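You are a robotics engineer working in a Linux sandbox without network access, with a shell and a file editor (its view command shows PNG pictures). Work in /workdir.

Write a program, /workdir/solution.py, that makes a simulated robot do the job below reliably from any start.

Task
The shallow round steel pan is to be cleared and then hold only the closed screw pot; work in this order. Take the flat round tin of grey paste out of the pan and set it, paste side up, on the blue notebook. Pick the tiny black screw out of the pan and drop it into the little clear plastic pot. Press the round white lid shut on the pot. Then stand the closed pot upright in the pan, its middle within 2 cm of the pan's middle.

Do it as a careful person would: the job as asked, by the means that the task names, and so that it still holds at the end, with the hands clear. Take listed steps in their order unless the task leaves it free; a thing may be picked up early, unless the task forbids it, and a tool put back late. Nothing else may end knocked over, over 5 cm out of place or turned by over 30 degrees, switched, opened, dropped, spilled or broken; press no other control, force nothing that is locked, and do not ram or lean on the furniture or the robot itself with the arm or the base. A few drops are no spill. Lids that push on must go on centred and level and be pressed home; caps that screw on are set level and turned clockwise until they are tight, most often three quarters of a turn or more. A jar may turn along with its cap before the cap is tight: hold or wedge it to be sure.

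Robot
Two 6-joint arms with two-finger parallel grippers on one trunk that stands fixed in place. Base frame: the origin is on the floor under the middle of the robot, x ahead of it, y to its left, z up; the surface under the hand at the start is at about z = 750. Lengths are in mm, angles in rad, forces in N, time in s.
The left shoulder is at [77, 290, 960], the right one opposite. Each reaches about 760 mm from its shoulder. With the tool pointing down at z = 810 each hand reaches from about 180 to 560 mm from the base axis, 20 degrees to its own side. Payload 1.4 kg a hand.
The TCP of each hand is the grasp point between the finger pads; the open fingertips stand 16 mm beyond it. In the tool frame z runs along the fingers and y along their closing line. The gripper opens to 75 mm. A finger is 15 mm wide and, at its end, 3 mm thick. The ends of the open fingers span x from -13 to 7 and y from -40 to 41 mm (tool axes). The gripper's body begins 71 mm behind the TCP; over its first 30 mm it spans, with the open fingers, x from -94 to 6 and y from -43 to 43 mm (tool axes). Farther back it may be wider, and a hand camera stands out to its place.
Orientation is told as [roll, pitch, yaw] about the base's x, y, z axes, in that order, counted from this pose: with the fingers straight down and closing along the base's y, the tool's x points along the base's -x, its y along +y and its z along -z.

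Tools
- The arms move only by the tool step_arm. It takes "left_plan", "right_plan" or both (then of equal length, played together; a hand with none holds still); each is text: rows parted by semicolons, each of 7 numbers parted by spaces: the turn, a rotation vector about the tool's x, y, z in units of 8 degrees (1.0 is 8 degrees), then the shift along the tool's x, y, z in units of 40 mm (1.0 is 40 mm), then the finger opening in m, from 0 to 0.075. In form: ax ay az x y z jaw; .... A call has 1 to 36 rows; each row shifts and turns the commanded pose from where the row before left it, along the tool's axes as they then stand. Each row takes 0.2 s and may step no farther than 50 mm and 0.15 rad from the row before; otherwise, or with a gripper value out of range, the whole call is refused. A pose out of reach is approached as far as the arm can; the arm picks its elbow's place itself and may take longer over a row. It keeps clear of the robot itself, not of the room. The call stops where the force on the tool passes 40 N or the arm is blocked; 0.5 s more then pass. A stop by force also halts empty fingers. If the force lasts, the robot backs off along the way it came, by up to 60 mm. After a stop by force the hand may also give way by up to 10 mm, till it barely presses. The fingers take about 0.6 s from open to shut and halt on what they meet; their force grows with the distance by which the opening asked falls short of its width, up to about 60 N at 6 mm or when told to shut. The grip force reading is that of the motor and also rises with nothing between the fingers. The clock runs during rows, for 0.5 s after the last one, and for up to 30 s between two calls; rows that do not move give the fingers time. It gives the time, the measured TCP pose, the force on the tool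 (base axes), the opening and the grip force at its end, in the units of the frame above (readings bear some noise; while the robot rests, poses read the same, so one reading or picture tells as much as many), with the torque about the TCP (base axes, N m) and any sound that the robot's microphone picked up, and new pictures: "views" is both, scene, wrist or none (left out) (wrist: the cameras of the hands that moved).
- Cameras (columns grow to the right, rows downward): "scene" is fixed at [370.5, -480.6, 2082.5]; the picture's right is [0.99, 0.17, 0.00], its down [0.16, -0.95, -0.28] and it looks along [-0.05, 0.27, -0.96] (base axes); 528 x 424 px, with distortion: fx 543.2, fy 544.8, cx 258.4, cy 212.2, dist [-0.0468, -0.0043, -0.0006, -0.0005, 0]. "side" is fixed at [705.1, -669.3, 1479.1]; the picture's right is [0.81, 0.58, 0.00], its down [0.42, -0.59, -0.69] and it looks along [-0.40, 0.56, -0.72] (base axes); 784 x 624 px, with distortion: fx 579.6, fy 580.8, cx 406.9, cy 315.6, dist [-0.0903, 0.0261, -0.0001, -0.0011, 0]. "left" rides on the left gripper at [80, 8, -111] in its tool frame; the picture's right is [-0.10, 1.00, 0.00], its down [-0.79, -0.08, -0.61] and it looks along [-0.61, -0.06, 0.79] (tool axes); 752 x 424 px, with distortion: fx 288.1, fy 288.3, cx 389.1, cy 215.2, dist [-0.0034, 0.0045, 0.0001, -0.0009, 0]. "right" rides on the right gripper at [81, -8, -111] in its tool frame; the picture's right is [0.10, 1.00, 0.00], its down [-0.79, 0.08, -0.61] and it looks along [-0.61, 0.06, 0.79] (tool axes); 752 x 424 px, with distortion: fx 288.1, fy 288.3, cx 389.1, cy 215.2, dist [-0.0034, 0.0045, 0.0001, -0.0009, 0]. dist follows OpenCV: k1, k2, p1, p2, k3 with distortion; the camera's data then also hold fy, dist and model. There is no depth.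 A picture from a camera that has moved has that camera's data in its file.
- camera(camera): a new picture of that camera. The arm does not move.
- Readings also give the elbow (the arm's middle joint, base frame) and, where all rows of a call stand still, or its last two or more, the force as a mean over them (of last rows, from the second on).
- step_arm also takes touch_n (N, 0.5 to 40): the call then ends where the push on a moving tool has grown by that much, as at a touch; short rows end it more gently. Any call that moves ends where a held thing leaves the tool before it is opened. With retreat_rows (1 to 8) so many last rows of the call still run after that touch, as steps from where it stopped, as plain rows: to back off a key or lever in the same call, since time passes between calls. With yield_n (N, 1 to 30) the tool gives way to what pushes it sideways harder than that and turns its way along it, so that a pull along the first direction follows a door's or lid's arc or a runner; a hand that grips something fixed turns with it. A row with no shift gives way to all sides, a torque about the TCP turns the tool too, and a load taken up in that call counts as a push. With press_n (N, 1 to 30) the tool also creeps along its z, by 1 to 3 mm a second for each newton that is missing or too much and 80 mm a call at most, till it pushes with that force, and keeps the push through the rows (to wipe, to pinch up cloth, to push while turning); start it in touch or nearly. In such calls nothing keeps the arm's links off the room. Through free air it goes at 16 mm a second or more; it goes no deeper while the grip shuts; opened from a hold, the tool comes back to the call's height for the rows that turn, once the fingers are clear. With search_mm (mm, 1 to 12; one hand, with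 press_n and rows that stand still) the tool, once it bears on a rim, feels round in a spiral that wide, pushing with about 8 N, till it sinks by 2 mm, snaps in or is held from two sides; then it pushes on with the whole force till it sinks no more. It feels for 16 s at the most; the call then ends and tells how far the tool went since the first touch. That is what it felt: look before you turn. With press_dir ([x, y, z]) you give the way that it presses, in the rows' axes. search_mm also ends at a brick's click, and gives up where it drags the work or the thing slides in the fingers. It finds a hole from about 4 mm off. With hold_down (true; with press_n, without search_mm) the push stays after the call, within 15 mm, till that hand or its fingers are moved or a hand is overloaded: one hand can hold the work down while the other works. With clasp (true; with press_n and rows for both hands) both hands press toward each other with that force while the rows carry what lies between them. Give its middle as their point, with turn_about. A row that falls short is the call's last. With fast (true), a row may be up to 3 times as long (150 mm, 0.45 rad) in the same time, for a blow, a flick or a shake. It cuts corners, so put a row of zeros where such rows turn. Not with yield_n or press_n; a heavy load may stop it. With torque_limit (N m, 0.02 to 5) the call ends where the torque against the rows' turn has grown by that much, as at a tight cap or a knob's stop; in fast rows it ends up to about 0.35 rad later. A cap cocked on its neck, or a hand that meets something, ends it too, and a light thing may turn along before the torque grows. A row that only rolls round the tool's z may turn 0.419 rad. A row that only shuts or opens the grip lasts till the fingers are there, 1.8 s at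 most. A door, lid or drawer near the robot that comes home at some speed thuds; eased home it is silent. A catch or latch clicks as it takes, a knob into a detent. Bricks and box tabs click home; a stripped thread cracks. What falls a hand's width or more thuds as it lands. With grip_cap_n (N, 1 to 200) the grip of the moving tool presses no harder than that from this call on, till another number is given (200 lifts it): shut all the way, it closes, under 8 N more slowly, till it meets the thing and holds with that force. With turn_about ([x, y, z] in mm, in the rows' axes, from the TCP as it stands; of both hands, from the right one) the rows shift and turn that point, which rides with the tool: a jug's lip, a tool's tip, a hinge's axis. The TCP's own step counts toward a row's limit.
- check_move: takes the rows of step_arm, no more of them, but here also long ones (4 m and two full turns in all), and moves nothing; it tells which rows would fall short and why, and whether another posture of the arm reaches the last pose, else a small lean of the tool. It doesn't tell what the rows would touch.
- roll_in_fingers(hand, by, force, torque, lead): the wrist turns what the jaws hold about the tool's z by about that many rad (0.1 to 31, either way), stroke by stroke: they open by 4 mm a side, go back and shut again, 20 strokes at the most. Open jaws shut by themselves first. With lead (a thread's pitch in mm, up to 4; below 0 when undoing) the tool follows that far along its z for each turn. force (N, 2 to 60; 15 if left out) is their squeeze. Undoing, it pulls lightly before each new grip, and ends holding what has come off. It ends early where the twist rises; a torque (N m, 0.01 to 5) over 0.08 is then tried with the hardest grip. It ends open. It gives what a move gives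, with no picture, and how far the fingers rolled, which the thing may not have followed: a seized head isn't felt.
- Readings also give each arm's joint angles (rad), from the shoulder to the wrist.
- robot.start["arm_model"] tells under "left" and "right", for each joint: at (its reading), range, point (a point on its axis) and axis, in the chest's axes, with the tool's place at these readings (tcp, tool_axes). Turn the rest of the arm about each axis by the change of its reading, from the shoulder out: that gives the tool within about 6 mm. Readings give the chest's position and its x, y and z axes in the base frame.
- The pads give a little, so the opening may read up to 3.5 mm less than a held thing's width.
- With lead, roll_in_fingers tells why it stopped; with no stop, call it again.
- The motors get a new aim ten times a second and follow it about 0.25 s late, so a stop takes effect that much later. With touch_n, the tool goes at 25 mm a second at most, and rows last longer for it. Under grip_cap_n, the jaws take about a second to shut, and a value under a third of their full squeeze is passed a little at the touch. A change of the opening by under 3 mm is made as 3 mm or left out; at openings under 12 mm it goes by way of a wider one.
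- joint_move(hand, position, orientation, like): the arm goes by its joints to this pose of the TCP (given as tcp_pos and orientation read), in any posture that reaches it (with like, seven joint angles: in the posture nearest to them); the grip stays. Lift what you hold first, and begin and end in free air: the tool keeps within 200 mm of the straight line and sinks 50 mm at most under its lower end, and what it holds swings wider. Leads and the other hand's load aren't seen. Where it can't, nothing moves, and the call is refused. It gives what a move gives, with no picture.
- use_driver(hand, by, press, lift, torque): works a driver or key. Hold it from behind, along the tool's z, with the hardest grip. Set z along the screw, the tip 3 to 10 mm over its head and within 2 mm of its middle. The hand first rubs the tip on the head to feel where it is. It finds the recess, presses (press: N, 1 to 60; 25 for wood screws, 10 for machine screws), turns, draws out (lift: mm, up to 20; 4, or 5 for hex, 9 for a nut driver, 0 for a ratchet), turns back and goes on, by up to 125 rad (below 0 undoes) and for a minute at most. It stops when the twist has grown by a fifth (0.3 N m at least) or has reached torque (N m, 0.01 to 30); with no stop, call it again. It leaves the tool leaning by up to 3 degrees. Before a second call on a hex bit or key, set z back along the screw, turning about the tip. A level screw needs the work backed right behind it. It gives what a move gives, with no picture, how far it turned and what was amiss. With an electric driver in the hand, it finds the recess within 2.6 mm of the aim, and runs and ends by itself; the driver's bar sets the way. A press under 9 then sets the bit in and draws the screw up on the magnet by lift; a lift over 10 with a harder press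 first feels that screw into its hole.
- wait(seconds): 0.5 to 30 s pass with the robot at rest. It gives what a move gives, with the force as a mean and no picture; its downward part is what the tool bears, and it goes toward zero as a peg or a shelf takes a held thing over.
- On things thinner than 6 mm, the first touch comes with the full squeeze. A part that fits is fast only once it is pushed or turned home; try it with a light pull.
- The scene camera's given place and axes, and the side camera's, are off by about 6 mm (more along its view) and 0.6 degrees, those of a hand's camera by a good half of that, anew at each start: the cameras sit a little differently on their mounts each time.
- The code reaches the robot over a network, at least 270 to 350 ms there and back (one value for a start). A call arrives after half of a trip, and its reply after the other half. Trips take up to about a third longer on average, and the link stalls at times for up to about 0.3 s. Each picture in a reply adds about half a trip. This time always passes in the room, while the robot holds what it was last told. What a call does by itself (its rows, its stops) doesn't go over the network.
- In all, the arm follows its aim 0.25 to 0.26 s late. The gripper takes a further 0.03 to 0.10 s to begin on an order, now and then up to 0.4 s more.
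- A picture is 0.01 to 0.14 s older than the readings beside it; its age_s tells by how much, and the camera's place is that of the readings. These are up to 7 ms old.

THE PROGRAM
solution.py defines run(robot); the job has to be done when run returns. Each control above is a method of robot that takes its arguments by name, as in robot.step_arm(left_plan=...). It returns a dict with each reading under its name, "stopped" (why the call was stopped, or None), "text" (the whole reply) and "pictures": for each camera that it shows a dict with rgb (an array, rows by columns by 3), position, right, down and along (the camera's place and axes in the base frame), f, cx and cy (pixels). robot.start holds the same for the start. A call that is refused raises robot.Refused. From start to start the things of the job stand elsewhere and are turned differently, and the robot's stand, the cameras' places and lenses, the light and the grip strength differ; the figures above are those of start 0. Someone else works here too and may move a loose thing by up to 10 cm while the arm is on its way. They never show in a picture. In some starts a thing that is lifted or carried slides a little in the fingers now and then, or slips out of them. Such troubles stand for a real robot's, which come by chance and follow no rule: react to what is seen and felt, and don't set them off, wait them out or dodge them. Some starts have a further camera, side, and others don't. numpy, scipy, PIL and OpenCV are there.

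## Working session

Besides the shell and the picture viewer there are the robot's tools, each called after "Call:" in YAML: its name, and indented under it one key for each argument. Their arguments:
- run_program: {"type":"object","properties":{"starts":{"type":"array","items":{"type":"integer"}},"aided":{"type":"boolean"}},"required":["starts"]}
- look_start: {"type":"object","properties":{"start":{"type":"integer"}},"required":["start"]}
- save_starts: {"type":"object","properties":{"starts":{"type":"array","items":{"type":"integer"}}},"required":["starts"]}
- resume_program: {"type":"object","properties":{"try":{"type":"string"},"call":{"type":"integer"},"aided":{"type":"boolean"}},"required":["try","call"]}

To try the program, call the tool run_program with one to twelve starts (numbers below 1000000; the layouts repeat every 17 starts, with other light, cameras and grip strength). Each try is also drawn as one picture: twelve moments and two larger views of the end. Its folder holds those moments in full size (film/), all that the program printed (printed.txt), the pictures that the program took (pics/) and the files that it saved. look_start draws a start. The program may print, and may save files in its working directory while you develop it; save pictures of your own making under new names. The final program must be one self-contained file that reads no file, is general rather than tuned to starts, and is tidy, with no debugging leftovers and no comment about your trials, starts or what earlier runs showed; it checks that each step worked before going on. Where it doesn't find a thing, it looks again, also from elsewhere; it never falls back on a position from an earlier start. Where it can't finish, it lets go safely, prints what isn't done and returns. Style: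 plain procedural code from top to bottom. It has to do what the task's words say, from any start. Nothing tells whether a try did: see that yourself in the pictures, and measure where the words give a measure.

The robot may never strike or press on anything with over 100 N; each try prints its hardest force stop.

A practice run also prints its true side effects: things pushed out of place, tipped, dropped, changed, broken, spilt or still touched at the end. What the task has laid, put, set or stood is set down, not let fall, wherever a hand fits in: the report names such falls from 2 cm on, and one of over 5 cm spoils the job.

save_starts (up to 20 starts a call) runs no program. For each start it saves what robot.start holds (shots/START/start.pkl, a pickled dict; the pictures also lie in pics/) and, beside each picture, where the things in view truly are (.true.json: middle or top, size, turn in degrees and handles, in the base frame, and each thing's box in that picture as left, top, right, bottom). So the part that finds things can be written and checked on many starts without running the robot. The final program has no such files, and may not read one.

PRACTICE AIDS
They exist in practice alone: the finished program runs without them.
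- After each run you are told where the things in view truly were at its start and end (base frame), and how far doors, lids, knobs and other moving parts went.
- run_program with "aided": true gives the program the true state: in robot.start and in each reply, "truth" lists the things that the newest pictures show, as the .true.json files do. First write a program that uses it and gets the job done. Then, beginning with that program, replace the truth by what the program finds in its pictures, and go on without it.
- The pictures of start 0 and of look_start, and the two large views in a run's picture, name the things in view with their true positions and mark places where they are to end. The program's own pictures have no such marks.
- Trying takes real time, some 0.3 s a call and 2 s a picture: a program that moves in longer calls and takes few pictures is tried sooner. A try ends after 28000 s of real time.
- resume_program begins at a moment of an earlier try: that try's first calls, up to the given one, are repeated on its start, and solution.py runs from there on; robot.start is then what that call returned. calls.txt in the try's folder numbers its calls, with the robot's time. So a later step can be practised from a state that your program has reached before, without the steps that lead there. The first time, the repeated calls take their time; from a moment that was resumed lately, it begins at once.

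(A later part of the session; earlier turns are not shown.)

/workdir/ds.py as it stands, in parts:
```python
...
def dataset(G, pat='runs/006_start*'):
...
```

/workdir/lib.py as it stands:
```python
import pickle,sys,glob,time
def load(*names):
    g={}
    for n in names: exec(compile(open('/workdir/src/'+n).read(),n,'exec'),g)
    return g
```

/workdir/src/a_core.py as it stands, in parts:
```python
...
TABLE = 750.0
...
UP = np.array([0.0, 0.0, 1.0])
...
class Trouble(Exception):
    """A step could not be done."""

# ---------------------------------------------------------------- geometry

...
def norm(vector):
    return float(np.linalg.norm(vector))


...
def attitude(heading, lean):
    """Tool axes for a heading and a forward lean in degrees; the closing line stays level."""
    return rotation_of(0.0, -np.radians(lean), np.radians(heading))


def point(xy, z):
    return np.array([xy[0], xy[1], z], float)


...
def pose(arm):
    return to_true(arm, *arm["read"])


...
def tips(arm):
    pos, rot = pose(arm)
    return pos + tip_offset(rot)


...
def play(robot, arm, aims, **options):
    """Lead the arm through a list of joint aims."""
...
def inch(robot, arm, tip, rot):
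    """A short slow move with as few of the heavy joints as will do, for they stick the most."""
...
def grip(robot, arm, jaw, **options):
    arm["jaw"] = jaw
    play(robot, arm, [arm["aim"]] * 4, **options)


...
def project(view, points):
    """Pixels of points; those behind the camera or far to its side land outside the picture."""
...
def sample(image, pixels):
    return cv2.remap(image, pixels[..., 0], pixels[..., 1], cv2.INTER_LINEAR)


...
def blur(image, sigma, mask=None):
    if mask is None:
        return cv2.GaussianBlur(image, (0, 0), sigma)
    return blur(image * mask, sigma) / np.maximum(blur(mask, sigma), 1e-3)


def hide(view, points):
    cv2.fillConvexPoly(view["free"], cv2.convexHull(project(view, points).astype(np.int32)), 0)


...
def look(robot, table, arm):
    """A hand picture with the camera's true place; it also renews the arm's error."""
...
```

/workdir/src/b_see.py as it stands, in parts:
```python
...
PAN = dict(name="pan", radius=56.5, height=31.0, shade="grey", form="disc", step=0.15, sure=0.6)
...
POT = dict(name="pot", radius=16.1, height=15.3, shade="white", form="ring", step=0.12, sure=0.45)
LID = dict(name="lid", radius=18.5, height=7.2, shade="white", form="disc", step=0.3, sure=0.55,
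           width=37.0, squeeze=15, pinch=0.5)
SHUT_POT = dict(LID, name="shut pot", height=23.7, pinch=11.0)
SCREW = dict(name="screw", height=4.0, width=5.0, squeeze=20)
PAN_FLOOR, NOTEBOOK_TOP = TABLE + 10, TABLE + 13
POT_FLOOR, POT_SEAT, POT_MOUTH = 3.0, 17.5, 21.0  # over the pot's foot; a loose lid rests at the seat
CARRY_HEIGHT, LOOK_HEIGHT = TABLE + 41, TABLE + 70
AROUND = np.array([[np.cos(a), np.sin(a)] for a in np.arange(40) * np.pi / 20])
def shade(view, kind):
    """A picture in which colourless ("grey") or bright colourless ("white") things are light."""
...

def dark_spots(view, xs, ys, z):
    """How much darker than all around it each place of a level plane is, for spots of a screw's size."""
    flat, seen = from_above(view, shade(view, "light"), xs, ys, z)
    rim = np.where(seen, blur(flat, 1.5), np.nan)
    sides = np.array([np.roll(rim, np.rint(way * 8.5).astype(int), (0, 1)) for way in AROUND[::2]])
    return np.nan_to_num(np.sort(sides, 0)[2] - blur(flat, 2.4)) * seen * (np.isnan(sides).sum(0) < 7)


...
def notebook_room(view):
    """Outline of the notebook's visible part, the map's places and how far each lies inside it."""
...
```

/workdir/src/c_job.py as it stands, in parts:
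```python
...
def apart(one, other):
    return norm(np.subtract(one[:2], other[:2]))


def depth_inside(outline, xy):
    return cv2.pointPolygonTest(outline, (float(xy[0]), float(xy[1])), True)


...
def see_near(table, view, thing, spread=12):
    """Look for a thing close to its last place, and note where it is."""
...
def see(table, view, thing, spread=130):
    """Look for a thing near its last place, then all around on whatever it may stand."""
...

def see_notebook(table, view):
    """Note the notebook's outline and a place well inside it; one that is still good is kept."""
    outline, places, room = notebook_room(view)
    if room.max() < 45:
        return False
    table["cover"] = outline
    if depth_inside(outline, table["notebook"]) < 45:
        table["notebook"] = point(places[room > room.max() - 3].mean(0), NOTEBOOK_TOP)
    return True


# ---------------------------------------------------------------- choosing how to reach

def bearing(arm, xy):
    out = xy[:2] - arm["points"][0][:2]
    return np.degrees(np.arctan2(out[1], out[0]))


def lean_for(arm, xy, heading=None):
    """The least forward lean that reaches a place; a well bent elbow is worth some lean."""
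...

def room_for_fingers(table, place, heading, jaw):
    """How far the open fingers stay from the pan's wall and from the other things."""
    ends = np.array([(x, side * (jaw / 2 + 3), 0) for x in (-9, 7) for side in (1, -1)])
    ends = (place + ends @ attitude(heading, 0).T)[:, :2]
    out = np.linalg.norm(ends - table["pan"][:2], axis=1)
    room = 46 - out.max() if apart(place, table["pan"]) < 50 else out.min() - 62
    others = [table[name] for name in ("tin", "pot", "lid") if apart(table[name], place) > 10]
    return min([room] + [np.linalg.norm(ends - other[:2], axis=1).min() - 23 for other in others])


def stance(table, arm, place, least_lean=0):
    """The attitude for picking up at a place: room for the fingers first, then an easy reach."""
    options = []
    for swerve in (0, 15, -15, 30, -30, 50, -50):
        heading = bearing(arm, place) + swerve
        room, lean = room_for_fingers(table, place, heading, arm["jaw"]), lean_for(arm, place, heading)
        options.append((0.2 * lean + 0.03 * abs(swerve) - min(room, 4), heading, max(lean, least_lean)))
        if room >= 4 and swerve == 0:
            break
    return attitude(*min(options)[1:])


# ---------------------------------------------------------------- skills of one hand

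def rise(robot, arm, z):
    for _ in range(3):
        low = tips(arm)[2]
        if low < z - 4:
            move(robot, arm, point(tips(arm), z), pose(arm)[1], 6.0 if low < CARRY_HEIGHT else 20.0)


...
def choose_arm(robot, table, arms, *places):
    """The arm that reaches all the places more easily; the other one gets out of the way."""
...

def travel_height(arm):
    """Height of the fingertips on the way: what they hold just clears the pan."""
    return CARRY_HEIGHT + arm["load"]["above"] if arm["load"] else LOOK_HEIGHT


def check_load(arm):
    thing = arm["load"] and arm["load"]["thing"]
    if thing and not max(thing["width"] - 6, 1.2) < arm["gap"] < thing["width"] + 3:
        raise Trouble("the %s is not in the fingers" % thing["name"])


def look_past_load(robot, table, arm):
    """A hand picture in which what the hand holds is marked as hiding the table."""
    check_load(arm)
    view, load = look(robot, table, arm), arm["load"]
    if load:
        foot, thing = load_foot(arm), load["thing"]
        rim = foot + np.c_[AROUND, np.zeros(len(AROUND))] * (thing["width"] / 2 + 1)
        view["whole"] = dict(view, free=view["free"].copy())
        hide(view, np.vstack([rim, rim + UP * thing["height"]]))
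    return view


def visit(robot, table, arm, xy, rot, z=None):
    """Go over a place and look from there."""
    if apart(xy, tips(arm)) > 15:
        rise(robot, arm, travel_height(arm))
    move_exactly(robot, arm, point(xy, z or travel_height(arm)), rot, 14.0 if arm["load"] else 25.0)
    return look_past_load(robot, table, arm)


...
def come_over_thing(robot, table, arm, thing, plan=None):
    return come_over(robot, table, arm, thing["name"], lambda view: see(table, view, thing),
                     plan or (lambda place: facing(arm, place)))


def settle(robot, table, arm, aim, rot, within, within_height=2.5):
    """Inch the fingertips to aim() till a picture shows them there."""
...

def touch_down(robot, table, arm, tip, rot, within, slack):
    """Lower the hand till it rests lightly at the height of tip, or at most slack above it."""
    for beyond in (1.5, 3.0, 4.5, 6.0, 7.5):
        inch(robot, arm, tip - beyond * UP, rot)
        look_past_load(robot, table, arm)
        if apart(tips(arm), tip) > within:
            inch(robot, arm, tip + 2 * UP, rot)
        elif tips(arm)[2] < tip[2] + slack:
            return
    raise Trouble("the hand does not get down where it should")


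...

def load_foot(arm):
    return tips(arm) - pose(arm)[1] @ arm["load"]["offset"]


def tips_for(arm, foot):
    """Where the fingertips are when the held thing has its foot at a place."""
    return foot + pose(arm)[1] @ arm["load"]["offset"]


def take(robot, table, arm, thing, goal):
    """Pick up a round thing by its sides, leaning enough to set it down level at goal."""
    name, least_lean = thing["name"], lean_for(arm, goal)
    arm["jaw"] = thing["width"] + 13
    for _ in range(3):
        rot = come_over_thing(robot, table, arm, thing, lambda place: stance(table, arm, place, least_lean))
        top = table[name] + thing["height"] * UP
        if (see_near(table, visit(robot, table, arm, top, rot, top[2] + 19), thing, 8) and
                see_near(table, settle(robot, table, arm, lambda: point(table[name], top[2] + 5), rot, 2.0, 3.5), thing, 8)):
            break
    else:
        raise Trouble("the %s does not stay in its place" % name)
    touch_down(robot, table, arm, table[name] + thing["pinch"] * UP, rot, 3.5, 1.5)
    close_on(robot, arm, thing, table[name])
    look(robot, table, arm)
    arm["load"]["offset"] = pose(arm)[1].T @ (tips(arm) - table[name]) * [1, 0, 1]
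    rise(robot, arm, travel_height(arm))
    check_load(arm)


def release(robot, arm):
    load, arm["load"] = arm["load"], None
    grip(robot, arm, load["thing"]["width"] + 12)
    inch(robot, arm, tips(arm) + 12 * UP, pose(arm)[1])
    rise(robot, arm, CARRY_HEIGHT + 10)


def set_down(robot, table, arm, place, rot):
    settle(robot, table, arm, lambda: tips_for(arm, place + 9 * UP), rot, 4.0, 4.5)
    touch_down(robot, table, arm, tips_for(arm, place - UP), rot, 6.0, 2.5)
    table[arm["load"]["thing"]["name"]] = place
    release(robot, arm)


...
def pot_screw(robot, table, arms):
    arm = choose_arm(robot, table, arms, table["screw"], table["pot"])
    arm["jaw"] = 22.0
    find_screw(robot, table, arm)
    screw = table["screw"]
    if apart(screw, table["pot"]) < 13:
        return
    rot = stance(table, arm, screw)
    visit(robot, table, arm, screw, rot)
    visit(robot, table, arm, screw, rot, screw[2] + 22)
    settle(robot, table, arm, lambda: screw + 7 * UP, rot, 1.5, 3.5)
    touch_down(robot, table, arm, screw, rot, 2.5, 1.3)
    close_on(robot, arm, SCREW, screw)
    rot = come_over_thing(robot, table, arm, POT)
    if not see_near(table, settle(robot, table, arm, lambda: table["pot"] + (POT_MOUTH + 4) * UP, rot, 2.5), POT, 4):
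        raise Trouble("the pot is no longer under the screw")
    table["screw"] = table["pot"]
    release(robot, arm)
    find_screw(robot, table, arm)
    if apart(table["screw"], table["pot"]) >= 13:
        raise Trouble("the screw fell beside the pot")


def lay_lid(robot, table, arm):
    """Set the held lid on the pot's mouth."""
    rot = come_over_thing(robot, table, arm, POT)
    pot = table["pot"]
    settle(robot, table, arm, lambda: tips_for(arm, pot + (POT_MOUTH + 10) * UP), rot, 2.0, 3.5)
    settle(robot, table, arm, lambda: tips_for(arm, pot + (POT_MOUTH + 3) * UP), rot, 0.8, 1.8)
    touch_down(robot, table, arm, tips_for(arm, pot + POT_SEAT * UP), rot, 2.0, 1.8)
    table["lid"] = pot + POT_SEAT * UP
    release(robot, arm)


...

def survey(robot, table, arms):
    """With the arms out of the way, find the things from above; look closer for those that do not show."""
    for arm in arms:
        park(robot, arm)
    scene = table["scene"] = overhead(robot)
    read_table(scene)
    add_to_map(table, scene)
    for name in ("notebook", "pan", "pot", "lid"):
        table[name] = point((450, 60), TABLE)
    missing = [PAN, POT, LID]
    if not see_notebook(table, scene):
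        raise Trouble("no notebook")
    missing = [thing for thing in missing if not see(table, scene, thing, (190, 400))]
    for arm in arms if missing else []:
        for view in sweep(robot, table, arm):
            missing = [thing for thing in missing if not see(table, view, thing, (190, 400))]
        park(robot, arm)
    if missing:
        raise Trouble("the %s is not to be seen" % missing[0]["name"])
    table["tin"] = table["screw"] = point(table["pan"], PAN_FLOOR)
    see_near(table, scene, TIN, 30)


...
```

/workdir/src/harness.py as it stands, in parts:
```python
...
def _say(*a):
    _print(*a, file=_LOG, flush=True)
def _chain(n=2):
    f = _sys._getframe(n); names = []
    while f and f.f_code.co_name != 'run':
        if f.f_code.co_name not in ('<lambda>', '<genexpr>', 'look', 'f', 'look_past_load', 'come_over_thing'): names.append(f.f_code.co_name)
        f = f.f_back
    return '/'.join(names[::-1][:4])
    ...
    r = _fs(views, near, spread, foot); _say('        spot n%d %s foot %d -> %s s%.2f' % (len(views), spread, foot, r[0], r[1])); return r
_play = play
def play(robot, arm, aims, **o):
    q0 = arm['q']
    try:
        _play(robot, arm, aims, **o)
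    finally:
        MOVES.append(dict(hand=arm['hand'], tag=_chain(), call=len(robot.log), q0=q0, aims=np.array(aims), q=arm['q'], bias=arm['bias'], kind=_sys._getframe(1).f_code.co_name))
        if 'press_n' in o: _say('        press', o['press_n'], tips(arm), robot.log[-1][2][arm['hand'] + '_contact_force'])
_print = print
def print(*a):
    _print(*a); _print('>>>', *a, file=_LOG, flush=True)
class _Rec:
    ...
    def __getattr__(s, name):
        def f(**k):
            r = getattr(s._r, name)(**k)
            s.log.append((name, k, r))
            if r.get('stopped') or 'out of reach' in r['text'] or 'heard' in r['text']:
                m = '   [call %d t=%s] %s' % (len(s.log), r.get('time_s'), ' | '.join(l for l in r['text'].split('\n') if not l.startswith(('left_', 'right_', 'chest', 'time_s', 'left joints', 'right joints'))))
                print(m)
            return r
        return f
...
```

```bash
cd /workdir && python3 - <<'EOF'
s=open('src/b_see.py').read()
s=s.replace('''def dark_spots(''','''def find_slide(view, thing, foot):
    """How much lower than foot a held round thing hangs, by the far edge of its top, and how surely."""
    away = (foot - view["centre"])[:2]
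    ways = np.c_[AROUND, np.zeros(len(AROUND))][AROUND @ away > 0.6 * norm(away)]
    slides, image = np.arange(-3, 7.1, 0.25), blur(shade(view, "grey"), 0.6)
    tops = foot + (thing["height"] - slides)[:, None, None] * UP
    inner, outer = (sample(image, project(view, tops + ways * (thing["radius"] + d))) for d in (-1.2, 1.2))
    score = np.tanh((inner - outer) / 0.4).mean(1)
    weight = np.maximum(score - 0.7 * score.max(), 1e-9)
    return float(slides @ weight / weight.sum()), float(score.max())


def dark_spots(''')
open('src/b_see.py','w').write(s)
EOF
cat > an24.py <<'EOF'
import sys,numpy as np,cv2,pickle
from lib import load
from ds import dataset
np.set_printoptions(precision=1,suppress=True,linewidth=200)
G=load('a_core.py','b_see.py')
for pat in sys.argv[1:]:
  for D in dataset(G,pat):
    raw=pickle.load(open('runs/'+D['name']+'/log.pkl','rb'))[2]
    out=[]
    for w,v in zip(D['views'],raw):
        ld=v['load']
        if not ld or ld['thing']['name']!='lid' or not ld['offset'].any(): continue
        pos,rot=w['pose']; tip=pos+G['tip_offset'](rot); foot=tip-rot@(ld['offset']*[1,0,1])
        t=w['truth']['screw pot lid']
        sl,sc=G['find_slide'](w,G['LID'],foot)
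        out.append('%.0f:%.1f(%.1f)%s'%(foot[2]+3.9-t['centre'][2],sl,sc,'/%d'%t['tilt'] if t['tilt']>3 else ''))
    print(D['name'],' '.join(out[:40]))
EOF
python3 an24.py 'runs/013*' 'runs/014*' 'runs/012*'
```

```text
013_start101 -0:0.1(0.9) -1:0.1(0.8) 3:5.4(0.9) 3:5.4(0.9) 4:5.7(0.9) 4:5.6(0.9) 4:5.7(0.9) 4:5.5(0.9) 4:5.2(0.8) 3:5.3(0.8)
013_start102 -1:0.5(0.8) 0:0.3(0.8) 1:0.5(0.7) -0:4.5(0.7)/18 -0:4.9(0.7)/19 -0:5.0(0.7)/19
013_start103 -0:0.7(0.6) 0:0.9(0.5) 0:1.0(0.4) -0:0.4(0.4) -0:0.4(0.5) -0:0.4(0.6)
013_start20 4:5.3(0.8) 4:5.3(0.8) 5:5.4(0.8) 4:5.3(0.8) 4:5.4(0.8) 4:5.4(0.8) 4:5.4(0.8) 4:5.4(0.8) 4:5.4(0.8) 4:4.2(0.7) 4:5.4(0.8) 4:5.4(0.8)
014_start102 -0:0.3(0.8) 1:0.6(0.7) 1:0.4(0.7) -0:-1.2(0.8) -0:-1.0(0.7) -0:-1.3(0.7) -0:-1.4(0.7) -2:-0.2(0.8)/8 -2:-0.0(0.7)/8 -2:-0.1(0.7)/8 -0:-2.1(0.8) -0:-2.1(0.8) -0:-2.2(0.8) -0:-2.0(0.7) 0:-2.1(0.7) 0:-2.0(0.7)
014_start104 1:-0.0(0.7) -2:-0.3(0.6) -2:-0.3(0.7) -2:-0.1(0.7) -2:-0.1(0.7) -2:-0.2(0.7) 1:0.2(0.7) 0:0.1(0.6) 1:0.1(0.6) 1:0.2(0.6) 0:0.2(0.7) 1:0.1(0.6) 1:0.1(0.7) 1:0.1(0.7)
014_start20 -0:-0.0(0.8) -0:-0.1(0.8) -0:-0.5(0.7) -0:-0.4(0.7) -0:-0.1(0.8) -0:-0.3(0.8) -0:-0.3(0.8) -0:-0.3(0.8) -0:-0.2(0.7) -0:-0.5(0.7) 0:-0.5(0.7) -0:0.1(0.8) -1:0.1(0.8) -0:0.1(0.7) 0:0.3(0.7) -0:0.3(0.7) -0:0.4(0.7) 0:0.3(0.7) 0:0.4(0.7) -0:0.3(0.7) -0:-0.0(0.6) -1:-0.2(0.7) -0:-0.4(0.7) 0:-0.2(0.7) -0:-0.2(0.7) -2:6.7(0.0)/14 -2:5.5(0.0)/14 -2:0.9(0.0)/14 -3:6.8(0.0)/13 -3:6.0(0.0)/14 -3:3.4(0.0)/13 -3:6.4(0.0)/14 -3:7.0(0.0)/14 -3:5.4(0.0)/14 -3:6.7(0.0)/14
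012_start20 1:0.1(0.8) 0:-0.2(0.8) 0:-0.3(0.7) 0:-0.2(0.7) 0:-0.3(0.7) 0:0.4(0.8) 0:0.4(0.8) 0:0.6(0.8) 0:0.6(0.7) 1:1.6(0.6)/7 -0:1.8(0.5)/8 -1:0.2(0.5) 5:4.3(0.8) 5:4.1(0.8) 4:3.8(0.8) 5:3.8(0.8) 5:3.9(0.8) 5:3.9(0.8) 5:4.1(0.8) 5:4.1(0.8) 5:4.2(0.8) 5:4.4(0.8) 0:0.1(0.8) 1:0.0(0.8) 1:-0.1(0.7) 1:-0.1(0.7) 1:0.0(0.8) 0:-0.1(0.8) 0:-0.1(0.8) 0:0.0(0.8) 0:0.1(0.8) 0:0.2(0.8) 1:0.3(0.6) -0:0.3(0.5) 0:0.1(0.6) 6:4.2(0.8) 6:4.2(0.8) 6:4.4(0.8) 6:4.4(0.8) 6:4.4(0.8)
012_start24 0:0.4(0.8) -1:0.2(0.8) -0:0.0(0.8) -0:0.3(0.8) 0:0.3(0.8) -0:1.0(0.8)/4
012_start5 0:0.2(0.9) -0:0.4(0.9) -0:0.5(0.9) 0:0.5(0.9)
```

```bash
cd /workdir && python3 - <<'EOF'
s=open('src/b_see.py').read()
s=s.replace("width=37.0, squeeze=15, pinch=0.5","width=37.0, squeeze=25, pinch=0.5")
open('src/b_see.py','w').write(s)

s=open('src/c_job.py').read()
def swap(a,b,new):
    global s
    i=s.index(a); j=s.index(b,i) if b else len(s)
    s=s[:i]+new+s[j:]
swap('def see_notebook','# ------','''def see_notebook(table, view):
    """Note the notebook's outline and a place well inside it; what still holds good is kept."""
    outline, places, room = notebook_room(view)
    if room.max() < 35:
        return False
    if "cover" not in table or min(depth_inside(table["cover"], corner) for corner in outline) < -15:
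        table["cover"] = outline
    if depth_inside(outline, table["notebook"]) < 32:
        table["notebook"] = point(places[room > room.max() - 3].mean(0), NOTEBOOK_TOP)
    return True


''')
swap('def room_for_fingers','def stance','''def room_for_fingers(table, place, rot, jaw):
    """How far the open fingers stay from the pan's wall, from its rim and from the other things."""
    others = [table[name] for name in ("tin", "pot", "lid") if apart(table[name], place) > 10]
    rooms = []
    for up, wall in ((0, 46), (TABLE + PAN["height"] - place[2], PAN["radius"] - 2)):
        section = np.array([(9, 3 + 0.3 * up, -up), (9, 0, -up), (-0.35 * up, 0, -up), (-8 - 0.7 * up, 0, -up)])
        section += [0, jaw / 2, 0]
        ends = (place + np.vstack([section, section * [1, -1, 1]]) @ rot.T)[:, :2]
        out = np.linalg.norm(ends - table["pan"][:2], axis=1)
        rooms.append(wall - out.max() if apart(place, table["pan"]) < 50 else out.min() - PAN["radius"] - 3)
        rooms += [np.linalg.norm(ends - other[:2], axis=1).min() - 23 for other in others if up == 0]
    return min(rooms)


''')
swap('def stance','# ------','''def stance(table, arm, place, least_lean=0):
    """The attitude for picking up at a place: room for the fingers first, then an easy reach."""
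    options = []
    for swerve in (0, 15, -15, 30, -30, 50, -50, 70, -70):
        heading = bearing(arm, place) + swerve
        lean = max(lean_for(arm, place, heading), least_lean)
        room = room_for_fingers(table, place, attitude(heading, lean), arm["jaw"])
        options.append((0.2 * lean + 0.03 * abs(swerve) - min(room, 4), heading, lean))
        if room >= 4 and swerve == 0:
            break
    return attitude(*min(options)[1:])


''')
swap('def travel_height','def check_load','''def travel_height(arm):
    """Height of the fingertips on the way: what they hold just clears the pan."""
    return tips_for(arm, CARRY_HEIGHT * UP)[2] if arm["load"] else LOOK_HEIGHT


''')
swap('def look_past_load','def visit','''def look_past_load(robot, table, arm):
    """A hand picture in which the load is marked as hiding the table; a slide of it is noted."""
    check_load(arm)
    view, load = look(robot, table, arm), arm["load"]
    if load and load["thing"] is not SCREW:
        slide, score = find_slide(view, load["thing"], load_foot(arm))
        if score > 0.35 and abs(slide) > 1.5:
            load["offset"], load["slide"] = load["offset"] + pose(arm)[1].T @ (slide * UP), load["slide"] + slide
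    if load:
        rim = load_foot(arm) + np.c_[AROUND, np.zeros(len(AROUND))] * (load["thing"]["width"] / 2 + 1)
        hide(view, np.vstack([rim, rim + UP * load["thing"]["height"]]))
    return view


''')
swap('def touch_down','def load_foot','''def touch_down(robot, table, arm, tip, rot, within, slack, give=0.0):
    """Lower the fingertips lightly to within slack of the height of tip, or within give if they bear there."""
    for beyond in (1.5, 3.0, 4.5, 6.0, 7.5):
        before = tips(arm)[2]
        inch(robot, arm, tip - beyond * UP, rot)
        look_past_load(robot, table, arm)
        if apart(tips(arm), tip) > within:
            inch(robot, arm, point(tip, tips(arm)[2] + 2), rot)
        elif tips(arm)[2] - tip[2] < (max(slack, give) if before - tips(arm)[2] < 0.7 else slack):
            return
    raise Trouble("the hand does not get down where it should")


def close_on(robot, table, arm, thing):
    """Grip a thing between the fingers, lift it, and note how it sits: the jaws centre it between them."""
    place = table[thing["name"]]
    arm["load"] = {"thing": thing, "from": place, "offset": np.zeros(3), "slide": 0.0,
                   "lean": np.degrees(np.arcsin(abs(pose(arm)[1][2, 0])))}
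    grip(robot, arm, 0.0, grip_cap_n=thing["squeeze"])
    check_load(arm)
    look(robot, table, arm)
    arm["load"]["offset"] = pose(arm)[1].T @ (tips(arm) - place) * [1, 0, 1]
    rise(robot, arm, travel_height(arm))
    check_load(arm)


''')
swap('def take(','def release','''def take(robot, table, arm, thing, *goals):
    """Pick up a round thing by its sides, leaning enough to set it down level at the goals."""
    name, least_lean = thing["name"], max(lean_for(arm, goal) for goal in goals)
    arm["jaw"] = thing["width"] + 13
    for _ in range(3):
        rot = come_over_thing(robot, table, arm, thing, lambda place: stance(table, arm, place, least_lean))
        top = table[name] + thing["height"] * UP
        if (see_near(table, visit(robot, table, arm, top, rot, top[2] + 19), thing, 8) and
                see_near(table, settle(robot, table, arm, lambda: point(table[name], top[2] + 5), rot, 1.5, 3.5), thing, 8)):
            break
    else:
        raise Trouble("the %s does not stay in its place" % name)
    touch_down(robot, table, arm, table[name] + thing["pinch"] * UP, rot, 3.5, 1.5)
    close_on(robot, table, arm, thing)


''')
s=s.replace('''    touch_down(robot, table, arm, tips_for(arm, place - UP), rot, 6.0, 2.5)
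''','''    touch_down(robot, table, arm, tips_for(arm, place - UP), rot, 6.0, 2.5, 9.0)
''')
s=s.replace("    close_on(robot, arm, SCREW, screw)\n","    close_on(robot, table, arm, SCREW)\n")
swap('def lay_lid','def survey','''def press(robot, arm, force, **options):
    play(robot, arm, [arm["aim"]] * 10, press_n=force, press_dir=(arm["read"][1].T @ -UP).tolist(), **options)


def seat_lid(robot, table, arm, rot):
    """Lower the held lid over the pot's mouth; if it catches on the rim, feel round till it sinks."""
    pot = table["pot"]
    settle(robot, table, arm, lambda: tips_for(arm, pot + (POT_MOUTH + 9) * UP), rot, 3.0, 3.5)
    settle(robot, table, arm, lambda: tips_for(arm, pot + (POT_MOUTH + 2.5) * UP), rot, 0.5, 1.5)
    for beyond in (0.0, 1.5):
        inch(robot, arm, tips_for(arm, pot + (POT_SEAT - beyond) * UP), rot)
        look_past_load(robot, table, arm)
        if load_foot(arm)[2] < pot[2] + POT_SEAT + 1.5:
            return
    try:
        press(robot, arm, 12, search_mm=3)
    except Trouble:
        check_load(arm)
    look_past_load(robot, table, arm)
    if not arm["snapped"] and (load_foot(arm)[2] > pot[2] + POT_SEAT + 1.8 or apart(load_foot(arm), pot) > 5):
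        raise Trouble("the lid does not sink over the pot's mouth")


def shut_pot(robot, table, arms):
    """Press the lid home while it is held, and try it by lifting: the pot has to come along."""
    arm = choose_arm(robot, table, arms, table["lid"], table["pot"], table["pan"])
    take(robot, table, arm, LID, table["pot"], table["pan"])
    load, arm["snapped"] = arm["load"], False
    load["from"] = table["lid's place"]
    seat_lid(robot, table, arm, come_over_thing(robot, table, arm, POT))
    for force in (12, 18, 25, 32):
        if not arm["snapped"]:
            press(robot, arm, force)
    rise(robot, arm, travel_height(arm) + POT_SEAT)
    if see_near(table, look_past_load(robot, table, arm), POT) or not arm["snapped"]:
        raise Trouble("the lid does not hold on the pot")
    table["shut pot"] = table["pot"]
    load.update({"thing": SHUT_POT, "from": table["pot"], "offset": load["offset"] + pose(arm)[1].T @ ((POT_SEAT - 1) * UP)})


def stand_pot(robot, table, arms):
    arm = next((arm for arm in arms if arm["load"]), None)
    if arm and arm["load"]["slide"] > 2.5:
        raise Trouble("the pot hangs by the very edge of its lid")
    if not arm:
        arm = choose_arm(robot, table, arms, table["shut pot"], table["pan"])
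        take(robot, table, arm, SHUT_POT, table["pan"])
    rot = come_over_thing(robot, table, arm, PAN)
    set_down(robot, table, arm, point(table["pan"], PAN_FLOOR), rot)
    view = visit(robot, table, arm, table["pan"], rot)
    if not (see(table, view, PAN) and see_near(table, view, SHUT_POT) and apart(table["shut pot"], table["pan"]) < 14):
        raise Trouble("the pot does not stand in the middle of the pan")


''')
s=s.replace('''    table["tin"] = table["screw"] = point(table["pan"], PAN_FLOOR)
''','''    table["tin"] = table["screw"] = point(table["pan"], PAN_FLOOR)
    table["lid's place"] = table["lid"]
''')
open('src/c_job.py','w').write(s)
s=open('src/harness.py').read()
s=s.replace('''_play = play
''','''_fsl = find_slide
def find_slide(view, thing, foot):
    r = _fsl(view, thing, foot)
    if abs(r[0]) > 1.5 and r[1] > 0.35: _say('    slide %.1f s%.2f' % r)
    return r
_play = play
''').replace("_say('        press'","_say('    press'").replace("_chain(), call=len","_chain(), call=len")
s=s.replace("""                print(m)
""","""                print(m.replace('; the commanded pose is now the measured one', '').replace('stopped in ', ''))
""")
open('src/harness.py','w').write(s)
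EOF
cat > tr.sh <<'EOF'
#!/bin/bash
# tr.sh RUN_START [from] [to]: short trace between call numbers
grep -v '^        ' /workdir/runs/$1/trace.txt | sed -e 's/  */ /g' -e 's/ [0-9]*\/[0-9]* \(0\.[0-9]*\) tips/ \1/' -e 's/come_over\/visit/over/' -e 's/touch_down/td/' -e 's/move_tin/T/' -e 's/pot_screw/S/' -e 's/shut_pot/L/' -e 's/stand_pot/P/' -e 's/ lean / l/' -e 's/ gap / g/' -e 's/choose_arm\/make_ready\///' | awk -v a=${2:-0} -v b=${3:-99999} '{ if ($1+0>0) n=$1+0; if (n>=a && n<=b) print }' | cut -c1-170
EOF
chmod +x tr.sh; ./mk.sh a_core.py b_see.py c_job.py harness.py && python3 - <<'EOF'
from lib import load
import numpy as np,pickle
G=load('a_core.py','b_see.py','c_job.py')
start=pickle.load(open('runs/012_start20/log.pkl','rb'))[0]
for pan in ([400,20],[450,-30],[500,20],[500,-30]):
  for hand in ('left','right'):
    arm=G['new_arm'](start,hand)
    table={'pan':G['point'](pan,750),'tin':G['point'](np.add(pan,[0,-17]),760),'pot':np.array([400,300,750.]),'lid':np.array([300,200,750.])}
    arm['jaw']=55
    r=G['stance'](table,arm,table['tin']); a=np.degrees(np.arctan2(-r[1,0],-r[0,0]))
    room=G['room_for_fingers'](table,table['tin'],r,55)
    table['tin']=np.array([300,-200,763.]); arm['jaw']=22; sc=G['point'](np.add(pan,[0,18]),760)
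    r2=G['stance'](table,arm,sc)
    print(pan,hand,'bearing %.0f'%G['bearing'](arm,table['pan']),'tin heading %.0f lean %.0f room %.1f'%(a,np.degrees(np.arccos(-r[2,2])),room),'| screw heading %.0f room %.1f'%(np.degrees(np.arctan2(-r2[1,0],-r2[0,0])),G['room_for_fingers'](table,sc,r2,22)))
EOF
```

```text
[400, 20] left bearing -39 tin heading -71 lean 3 room 4.4 | screw heading -38 room 11.4
[400, 20] right bearing 43 tin heading 92 lean 3 room 5.6 | screw heading 45 room 14.6
[450, -30] left bearing -40 tin heading -72 lean 15 room 5.4 | screw heading -39 room 11.5
[450, -30] right bearing 35 tin heading 83 lean 3 room 4.4 | screw heading 36 room 14.5
[500, 20] left bearing -32 tin heading -64 lean 18 room 4.2 | screw heading -31 room 11.5
[500, 20] right bearing 36 tin heading 85 lean 21 room 4.0 | screw heading 38 room 14.7
[500, -30] left bearing -37 tin heading -68 lean 24 room 5.1 | screw heading -35 room 11.2
[500, -30] right bearing 32 tin heading 80 lean 12 room 3.9 | screw heading 33 room 14.6
```

```bash
cd /workdir && sed -i 's/(9, 3 + 0.3 \* up, -up), (9, 0, -up), (-0.35 \* up, 0, -up), (-8 - 0.7 \* up, 0, -up)/(8, 2.5 + 0.16 * up, -up), (8, 0, -up), (-0.45 * up, 2, -up), (-6 - 0.9 * up, 0, -up)/; s/options.append((0.2 \* lean + 0.03 \* abs(swerve) - min(room, 4), heading, lean))/options.append((0.2 * lean + 0.05 * abs(swerve) - min(room, 3), heading, lean))/; s/if room >= 4 and swerve == 0:/if room >= 3 and swerve == 0:/' src/c_job.py && ./mk.sh a_core.py b_see.py c_job.py harness.py && python3 - <<'EOF'
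from lib import load
import numpy as np,pickle
G=load('a_core.py','b_see.py','c_job.py')
start=pickle.load(open('runs/012_start20/log.pkl','rb'))[0]
for pan in ([400,20],[450,-30],[500,20],[500,-30]):
  for hand in ('left','right'):
    arm=G['new_arm'](start,hand)
    table={'pan':G['point'](pan,750),'tin':G['point'](np.add(pan,[0,-17]),760),'pot':np.array([400,300,750.]),'lid':np.array([300,200,750.])}
    arm['jaw']=55
    r=G['stance'](table,arm,table['tin']); a=np.degrees(np.arctan2(-r[1,0],-r[0,0])); b=G['bearing'](arm,table['tin'])
    print(pan,hand,'bearing %.0f'%b,'tin heading %.0f lean %.0f'%(a,np.degrees(np.arccos(-r[2,2]))),[(s,G['lean_for'](arm,table['tin'],b+s),round(G['room_for_fingers'](table,table['tin'],G['attitude'](b+s,G['lean_for'](arm,table['tin'],b+s)),55),1)) for s in (-30,-15,0,15,30,50)])
EOF
```

```text
[400, 20] left bearing -41 tin heading -71 lean 3 [(-30, 3, np.float64(2.8)), (-15, 3, np.float64(1.6)), (0, 3, np.float64(1.2)), (15, 3, np.float64(0.6)), (30, 3, np.float64(-0.9)), (50, 3, np.float64(-2.0))]
[400, 20] right bearing 42 tin heading 72 lean 3 [(-30, 3, np.float64(-2.0)), (-15, 3, np.float64(-1.8)), (0, 3, np.float64(-0.9)), (15, 3, np.float64(0.8)), (30, 3, np.float64(3.2)), (50, 3, np.float64(6.6))]
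[450, -30] left bearing -42 tin heading -42 lean 15 [(-30, 15, np.float64(6.5)), (-15, 15, np.float64(4.1)), (0, 15, np.float64(2.3)), (15, 15, np.float64(0.7)), (30, 15, np.float64(-0.8)), (50, 18, np.float64(-1.9))]
[450, -30] right bearing 33 tin heading 83 lean 3 [(-30, 6, np.float64(-1.8)), (-15, 6, np.float64(-2.0)), (0, 6, np.float64(-1.5)), (15, 6, np.float64(-0.2)), (30, 6, np.float64(1.8)), (50, 3, np.float64(5.4))]
[500, 20] left bearing -34 tin heading -49 lean 18 [(-30, 18, np.float64(5.2)), (-15, 18, np.float64(3.1)), (0, 18, np.float64(1.4)), (15, 18, np.float64(-0.1)), (30, 18, np.float64(-1.4)), (50, 18, np.float64(-1.9))]
[500, 20] right bearing 35 tin heading 65 lean 18 [(-30, 18, np.float64(-1.8)), (-15, 18, np.float64(-1.9)), (0, 18, np.float64(-1.3)), (15, 18, np.float64(0.1)), (30, 18, np.float64(2.2)), (50, 21, np.float64(6.1))]
[500, -30] left bearing -38 tin heading -53 lean 21 [(-30, 24, np.float64(6.1)), (-15, 21, np.float64(3.7)), (0, 21, np.float64(1.9)), (15, 21, np.float64(0.4)), (30, 24, np.float64(-1.1)), (50, 27, np.float64(-1.8))]
[500, -30] right bearing 30 tin heading 80 lean 12 [(-30, 12, np.float64(-1.6)), (-15, 12, np.float64(-2.0)), (0, 12, np.float64(-1.6)), (15, 12, np.float64(-0.5)), (30, 12, np.float64(1.4)), (50, 12, np.float64(4.9))]
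```

Call:
run_program:
  starts: [20,105,106,107,108,109]
  aided: true

```text
start 20: the program ran to its end; ended at 760 s after 284 calls; force stops 0; side effects: none; picture: runs/015_start20/film.png
truly, at the start (base frame, mm): thermal paste tin middle [400.0, 3.0, 766.0], turned 90.0 degrees; notebook middle [337.0, -263.0, 756.0], turned -104.0 degrees; screw pot middle [485.0, 252.0, 761.0], turned 25.0 degrees; parts dish top [400.0, 20.0, 760.0], turned 90.0 degrees; screw pot lid middle [320.0, 140.0, 754.0], turned 90.0 degrees; steel parts dish middle [400.0, 20.0, 766.0], turned 90.0 degrees; laptop charging plug middle [635.0, 239.0, 755.0], turned -180.0 degrees; paste spreader middle [560.0, -83.0, 754.0], turned 94.0 degrees; charger lead middle [621.0, 448.0, 753.0]
truly, at the end (base frame, mm): thermal paste tin middle [336.0, -266.0, 769.0], turned 26.0 degrees; notebook middle [337.0, -263.0, 756.0], turned -104.0 degrees; screw pot middle [400.0, 20.0, 771.0], turned -10.0 degrees; parts dish top [400.0, 20.0, 761.0], turned 90.0 degrees; cleaning cloth middle [565.0, -342.0, 751.0], its own corners [[645.0, -381.0, 751.0], [643.0, -381.0, 752.0], [485.0, -377.0, 752.0], [486.0, -378.0, 751.0]], 54% lying open; test button middle [590.0, 562.0, 785.0], slid to -0.0 (shut 0.0, open 2.0); charger lead middle [621.0, 448.0, 753.0]; erase button middle [614.0, 562.0, 785.0], slid to -0.0 (shut 0.0, open 2.0); drive tester middle [575.0, 625.0, 768.0], turned 90.0 degrees; screw pot lid middle [400.0, 20.0, 781.0], turned 82.0 degrees; laptop charging plug middle [635.0, 239.0, 755.0], turned -180.0 degrees
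truly, parts that move: test button slides from 0 (shut) to 2 (open) mm: -0 at the start, -0 to -0 on the way, -0 at the end; erase button slides from 0 (shut) to 2 (open) mm: -0 at the start, -0 to -0 on the way, -0 at the end
   [call 104 t=281.8] heard: snap
While standing the pot in the pan: the pot does not stand in the middle of the pan.
While standing the pot in the pan: the hand does not get over the shut pot.
While standing the pot in the pan: the hand does not get over the shut pot.
While standing the pot in the pan: the hand does not get over the shut pot.
While standing the pot in the pan: the hand does not get over the shut pot.
Not done: standing the pot in the pan.
cpu 66

start 105: the program ran to its end; ended at 732 s after 250 calls; force stops 0; side effects: none; picture: runs/015_start105/film.png
truly, at the start (base frame, mm): thermal paste tin middle [400.0, 3.0, 766.0], turned 90.0 degrees; notebook middle [337.0, -263.0, 756.0], turned -104.0 degrees; screw pot middle [484.0, 252.0, 761.0], turned 25.0 degrees; parts dish top [400.0, 20.0, 760.0], turned 90.0 degrees; screw pot lid middle [320.0, 140.0, 754.0], turned 90.0 degrees; steel parts dish middle [400.0, 20.0, 766.0], turned 90.0 degrees; cleaning cloth middle [565.0, -342.0, 751.0], its own corners [[645.0, -381.0, 751.0], [644.0, -381.0, 752.0], [485.0, -377.0, 752.0], [486.0, -378.0, 751.0]], 54% lying open; laptop charging plug middle [635.0, 239.0, 755.0], turned -180.0 degrees; paste spreader middle [560.0, -82.0, 754.0], turned 94.0 degrees
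truly, at the end (base frame, mm): thermal paste tin middle [338.0, -264.0, 769.0], turned 23.0 degrees; notebook middle [337.0, -263.0, 756.0], turned -104.0 degrees; cover screw middle [402.0, 37.0, 762.0], turned 103.0 degrees; screw pot middle [484.0, 252.0, 761.0], turned 25.0 degrees; parts dish top [400.0, 20.0, 761.0], turned 90.0 degrees; cleaning cloth middle [565.0, -342.0, 751.0], its own corners [[645.0, -381.0, 751.0], [644.0, -381.0, 752.0], [485.0, -377.0, 752.0], [486.0, -378.0, 751.0]], 54% lying open; screw pot lid middle [320.0, 140.0, 754.0], turned 90.0 degrees; drive tester middle [575.0, 625.0, 768.0], turned 90.0 degrees; erase button middle [614.0, 562.0, 785.0], slid to -0.0 (shut 0.0, open 2.0); charger lead middle [620.0, 449.0, 753.0]
truly, parts that move: test button slides from 0 (shut) to 2 (open) mm: -0 at the start, -0 to -0 on the way, -0 at the end; erase button slides from 0 (shut) to 2 (open) mm: -0 at the start, -0 to -0 on the way, -0 at the end
While dropping the screw into the pot: the hand does not get over the pot.
While dropping the screw into the pot: the hand does not get over the pot.
While dropping the screw into the pot: the hand does not get over the pot.
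While dropping the screw into the pot: the hand does not get over the pot.
While dropping the screw into the pot: the hand does not get over the pot.
Not done: dropping the screw into the pot, pressing the lid shut, standing the pot in the pan.
cpu 100

start 106: the program ran to its end; ended at 891 s after 341 calls; force stops 0; side effects: none; picture: runs/015_start106/film.png
truly, at the start (base frame, mm): thermal paste tin middle [450.0, 3.0, 766.0], turned 90.0 degrees; notebook middle [430.0, -174.0, 757.0], turned 92.0 degrees; screw pot middle [530.0, 238.0, 761.0], turned 35.0 degrees; parts dish top [450.0, 20.0, 760.0], turned 90.0 degrees; screw pot lid middle [370.0, 140.0, 754.0], turned 90.0 degrees; steel parts dish middle [450.0, 20.0, 766.0], turned 90.0 degrees; paste spreader middle [610.0, -83.0, 754.0], turned 94.0 degrees; laptop charging plug middle [685.0, 239.0, 755.0], turned -180.0 degrees
truly, at the end (base frame, mm): thermal paste tin middle [431.0, -171.0, 769.0], turned 42.0 degrees; notebook middle [430.0, -174.0, 757.0], turned 92.0 degrees; screw pot middle [449.0, 21.0, 771.0], turned 9.0 degrees; parts dish top [450.0, 20.0, 761.0], turned 90.0 degrees; test button middle [640.0, 562.0, 785.0], slid to -0.0 (shut 0.0, open 2.0); cleaning cloth middle [615.0, -342.0, 751.0], its own corners [[695.0, -381.0, 751.0], [693.0, -381.0, 752.0], [535.0, -377.0, 752.0], [536.0, -378.0, 751.0]], 54% lying open; drive tester middle [625.0, 625.0, 768.0], turned 90.0 degrees; erase button middle [664.0, 562.0, 785.0], slid to -0.0 (shut 0.0, open 2.0); charger lead middle [671.0, 448.0, 753.0]
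truly, parts that move: test button slides from 0 (shut) to 2 (open) mm: -0 at the start, -0 to -0 on the way, -0 at the end; erase button slides from 0 (shut) to 2 (open) mm: -0 at the start, -0 to -0 on the way, -0 at the end
   [call 99 t=267.1] heard: snap
While standing the pot in the pan: the pot does not stand in the middle of the pan.
While standing the pot in the pan: the hand does not get over the shut pot.
While standing the pot in the pan: the hand does not get over the shut pot.
While standing the pot in the pan: the hand does not get over the shut pot.
While standing the pot in the pan: the hand does not get over the shut pot.
Not done: standing the pot in the pan.
cpu 80

start 107: the program ran to its end; ended at 830 s after 317 calls; force stops 0; side effects: none; picture: runs/015_start107/film.png
truly, at the start (base frame, mm): thermal paste tin middle [500.0, 53.0, 766.0], turned 90.0 degrees; notebook middle [460.0, -205.0, 756.0], turned 78.0 degrees; screw pot middle [466.0, 297.0, 761.0], turned 84.0 degrees; parts dish top [500.0, 70.0, 760.0], turned 90.0 degrees; screw pot lid middle [420.0, 190.0, 754.0], turned 90.0 degrees; steel parts dish middle [500.0, 70.0, 766.0], turned 90.0 degrees; paste spreader middle [660.0, -32.0, 754.0], turned 94.0 degrees
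truly, at the end (base frame, mm): thermal paste tin middle [464.0, -201.0, 769.0], turned 41.0 degrees; notebook middle [460.0, -205.0, 756.0], turned 78.0 degrees; screw pot middle [499.0, 67.0, 771.0], turned 59.0 degrees; parts dish top [499.0, 68.0, 761.0], turned 91.0 degrees
truly, parts that move: test button slides from 0 (shut) to 2 (open) mm: -0 at the start, -0 to -0 on the way, -0 at the end; erase button slides from 0 (shut) to 2 (open) mm: -0 at the start, -0 to -0 on the way, -0 at the end
   [call 123 t=320.2] the left tool went since the first touch: [0.7, 1.6, -4.7] | heard: snap | row 10 (left hand): it sank and bears again, or is held from two sides
While standing the pot in the pan: the pot does not stand in the middle of the pan.
While standing the pot in the pan: the hand does not get over the shut pot.
While standing the pot in the pan: the hand does not get over the shut pot.
While standing the pot in the pan: the hand does not get over the shut pot.
While standing the pot in the pan: the hand does not get over the shut pot.
Not done: standing the pot in the pan.
cpu 75

start 108: the program ran to its end; ended at 700 s after 255 calls; force stops 0; side effects: none; picture: runs/015_start108/film.png
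truly, at the start (base frame, mm): thermal paste tin middle [500.0, 3.0, 766.0], turned 90.0 degrees; notebook middle [420.0, -182.0, 756.0], turned -102.0 degrees; screw pot middle [481.0, 178.0, 761.0], turned -119.0 degrees; parts dish top [500.0, 20.0, 760.0], turned 90.0 degrees; screw pot lid middle [420.0, 140.0, 754.0], turned 90.0 degrees; steel parts dish middle [500.0, 20.0, 766.0], turned 90.0 degrees
truly, at the end (base frame, mm): thermal paste tin middle [420.0, -183.0, 769.0], turned 44.0 degrees; notebook middle [420.0, -182.0, 756.0], turned -102.0 degrees; cover screw middle [498.0, 29.0, 766.0], turned 54.0 degrees; screw pot middle [499.0, 21.0, 771.0], turned -136.0 degrees; parts dish top [500.0, 20.0, 761.0], turned 90.0 degrees
   [call 88 t=235.0] heard: snap
While standing the pot in the pan: the pot does not stand in the middle of the pan.
While standing the pot in the pan: the hand does not get over the shut pot.
While standing the pot in the pan: the hand does not get over the shut pot.
While standing the pot in the pan: the hand does not get over the shut pot.
While standing the pot in the pan: the hand does not get over the shut pot.
Not done: standing the pot in the pan.
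cpu 60

start 109: the program ran to its end; ended at 736 s after 276 calls; force stops 0; side effects: none; picture: runs/015_start109/film.png
truly, at the start (base frame, mm): thermal paste tin middle [450.0, 53.0, 766.0], turned 90.0 degrees; notebook middle [333.0, -190.0, 756.0], turned -140.0 degrees; screw pot middle [442.0, 242.0, 761.0], turned -157.0 degrees; parts dish top [450.0, 70.0, 760.0], turned 90.0 degrees; screw pot lid middle [370.0, 190.0, 754.0], turned 90.0 degrees; steel parts dish middle [450.0, 70.0, 766.0], turned 90.0 degrees; paste spreader middle [610.0, -33.0, 754.0], turned 94.0 degrees
truly, at the end (base frame, mm): thermal paste tin middle [329.0, -192.0, 769.0], turned 40.0 degrees; notebook middle [333.0, -190.0, 756.0], turned -140.0 degrees; screw pot middle [449.0, 71.0, 771.0], turned -179.0 degrees; parts dish top [450.0, 70.0, 761.0], turned 90.0 degrees; cleaning cloth middle [615.0, -292.0, 751.0], its own corners [[695.0, -331.0, 751.0], [693.0, -331.0, 752.0], [535.0, -327.0, 752.0], [536.0, -328.0, 751.0]], 54% lying open; screw pot lid middle [450.0, 71.0, 781.0], turned 78.0 degrees
   [call 95 t=250.1] heard: snap
While standing the pot in the pan: the pot does not stand in the middle of the pan.
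While standing the pot in the pan: the hand does not get over the shut pot.
While standing the pot in the pan: the hand does not get over the shut pot.
While standing the pot in the pan: the hand does not get over the shut pot.
While standing the pot in the pan: the hand does not get over the shut pot.
Not done: standing the pot in the pan.
cpu 68
```

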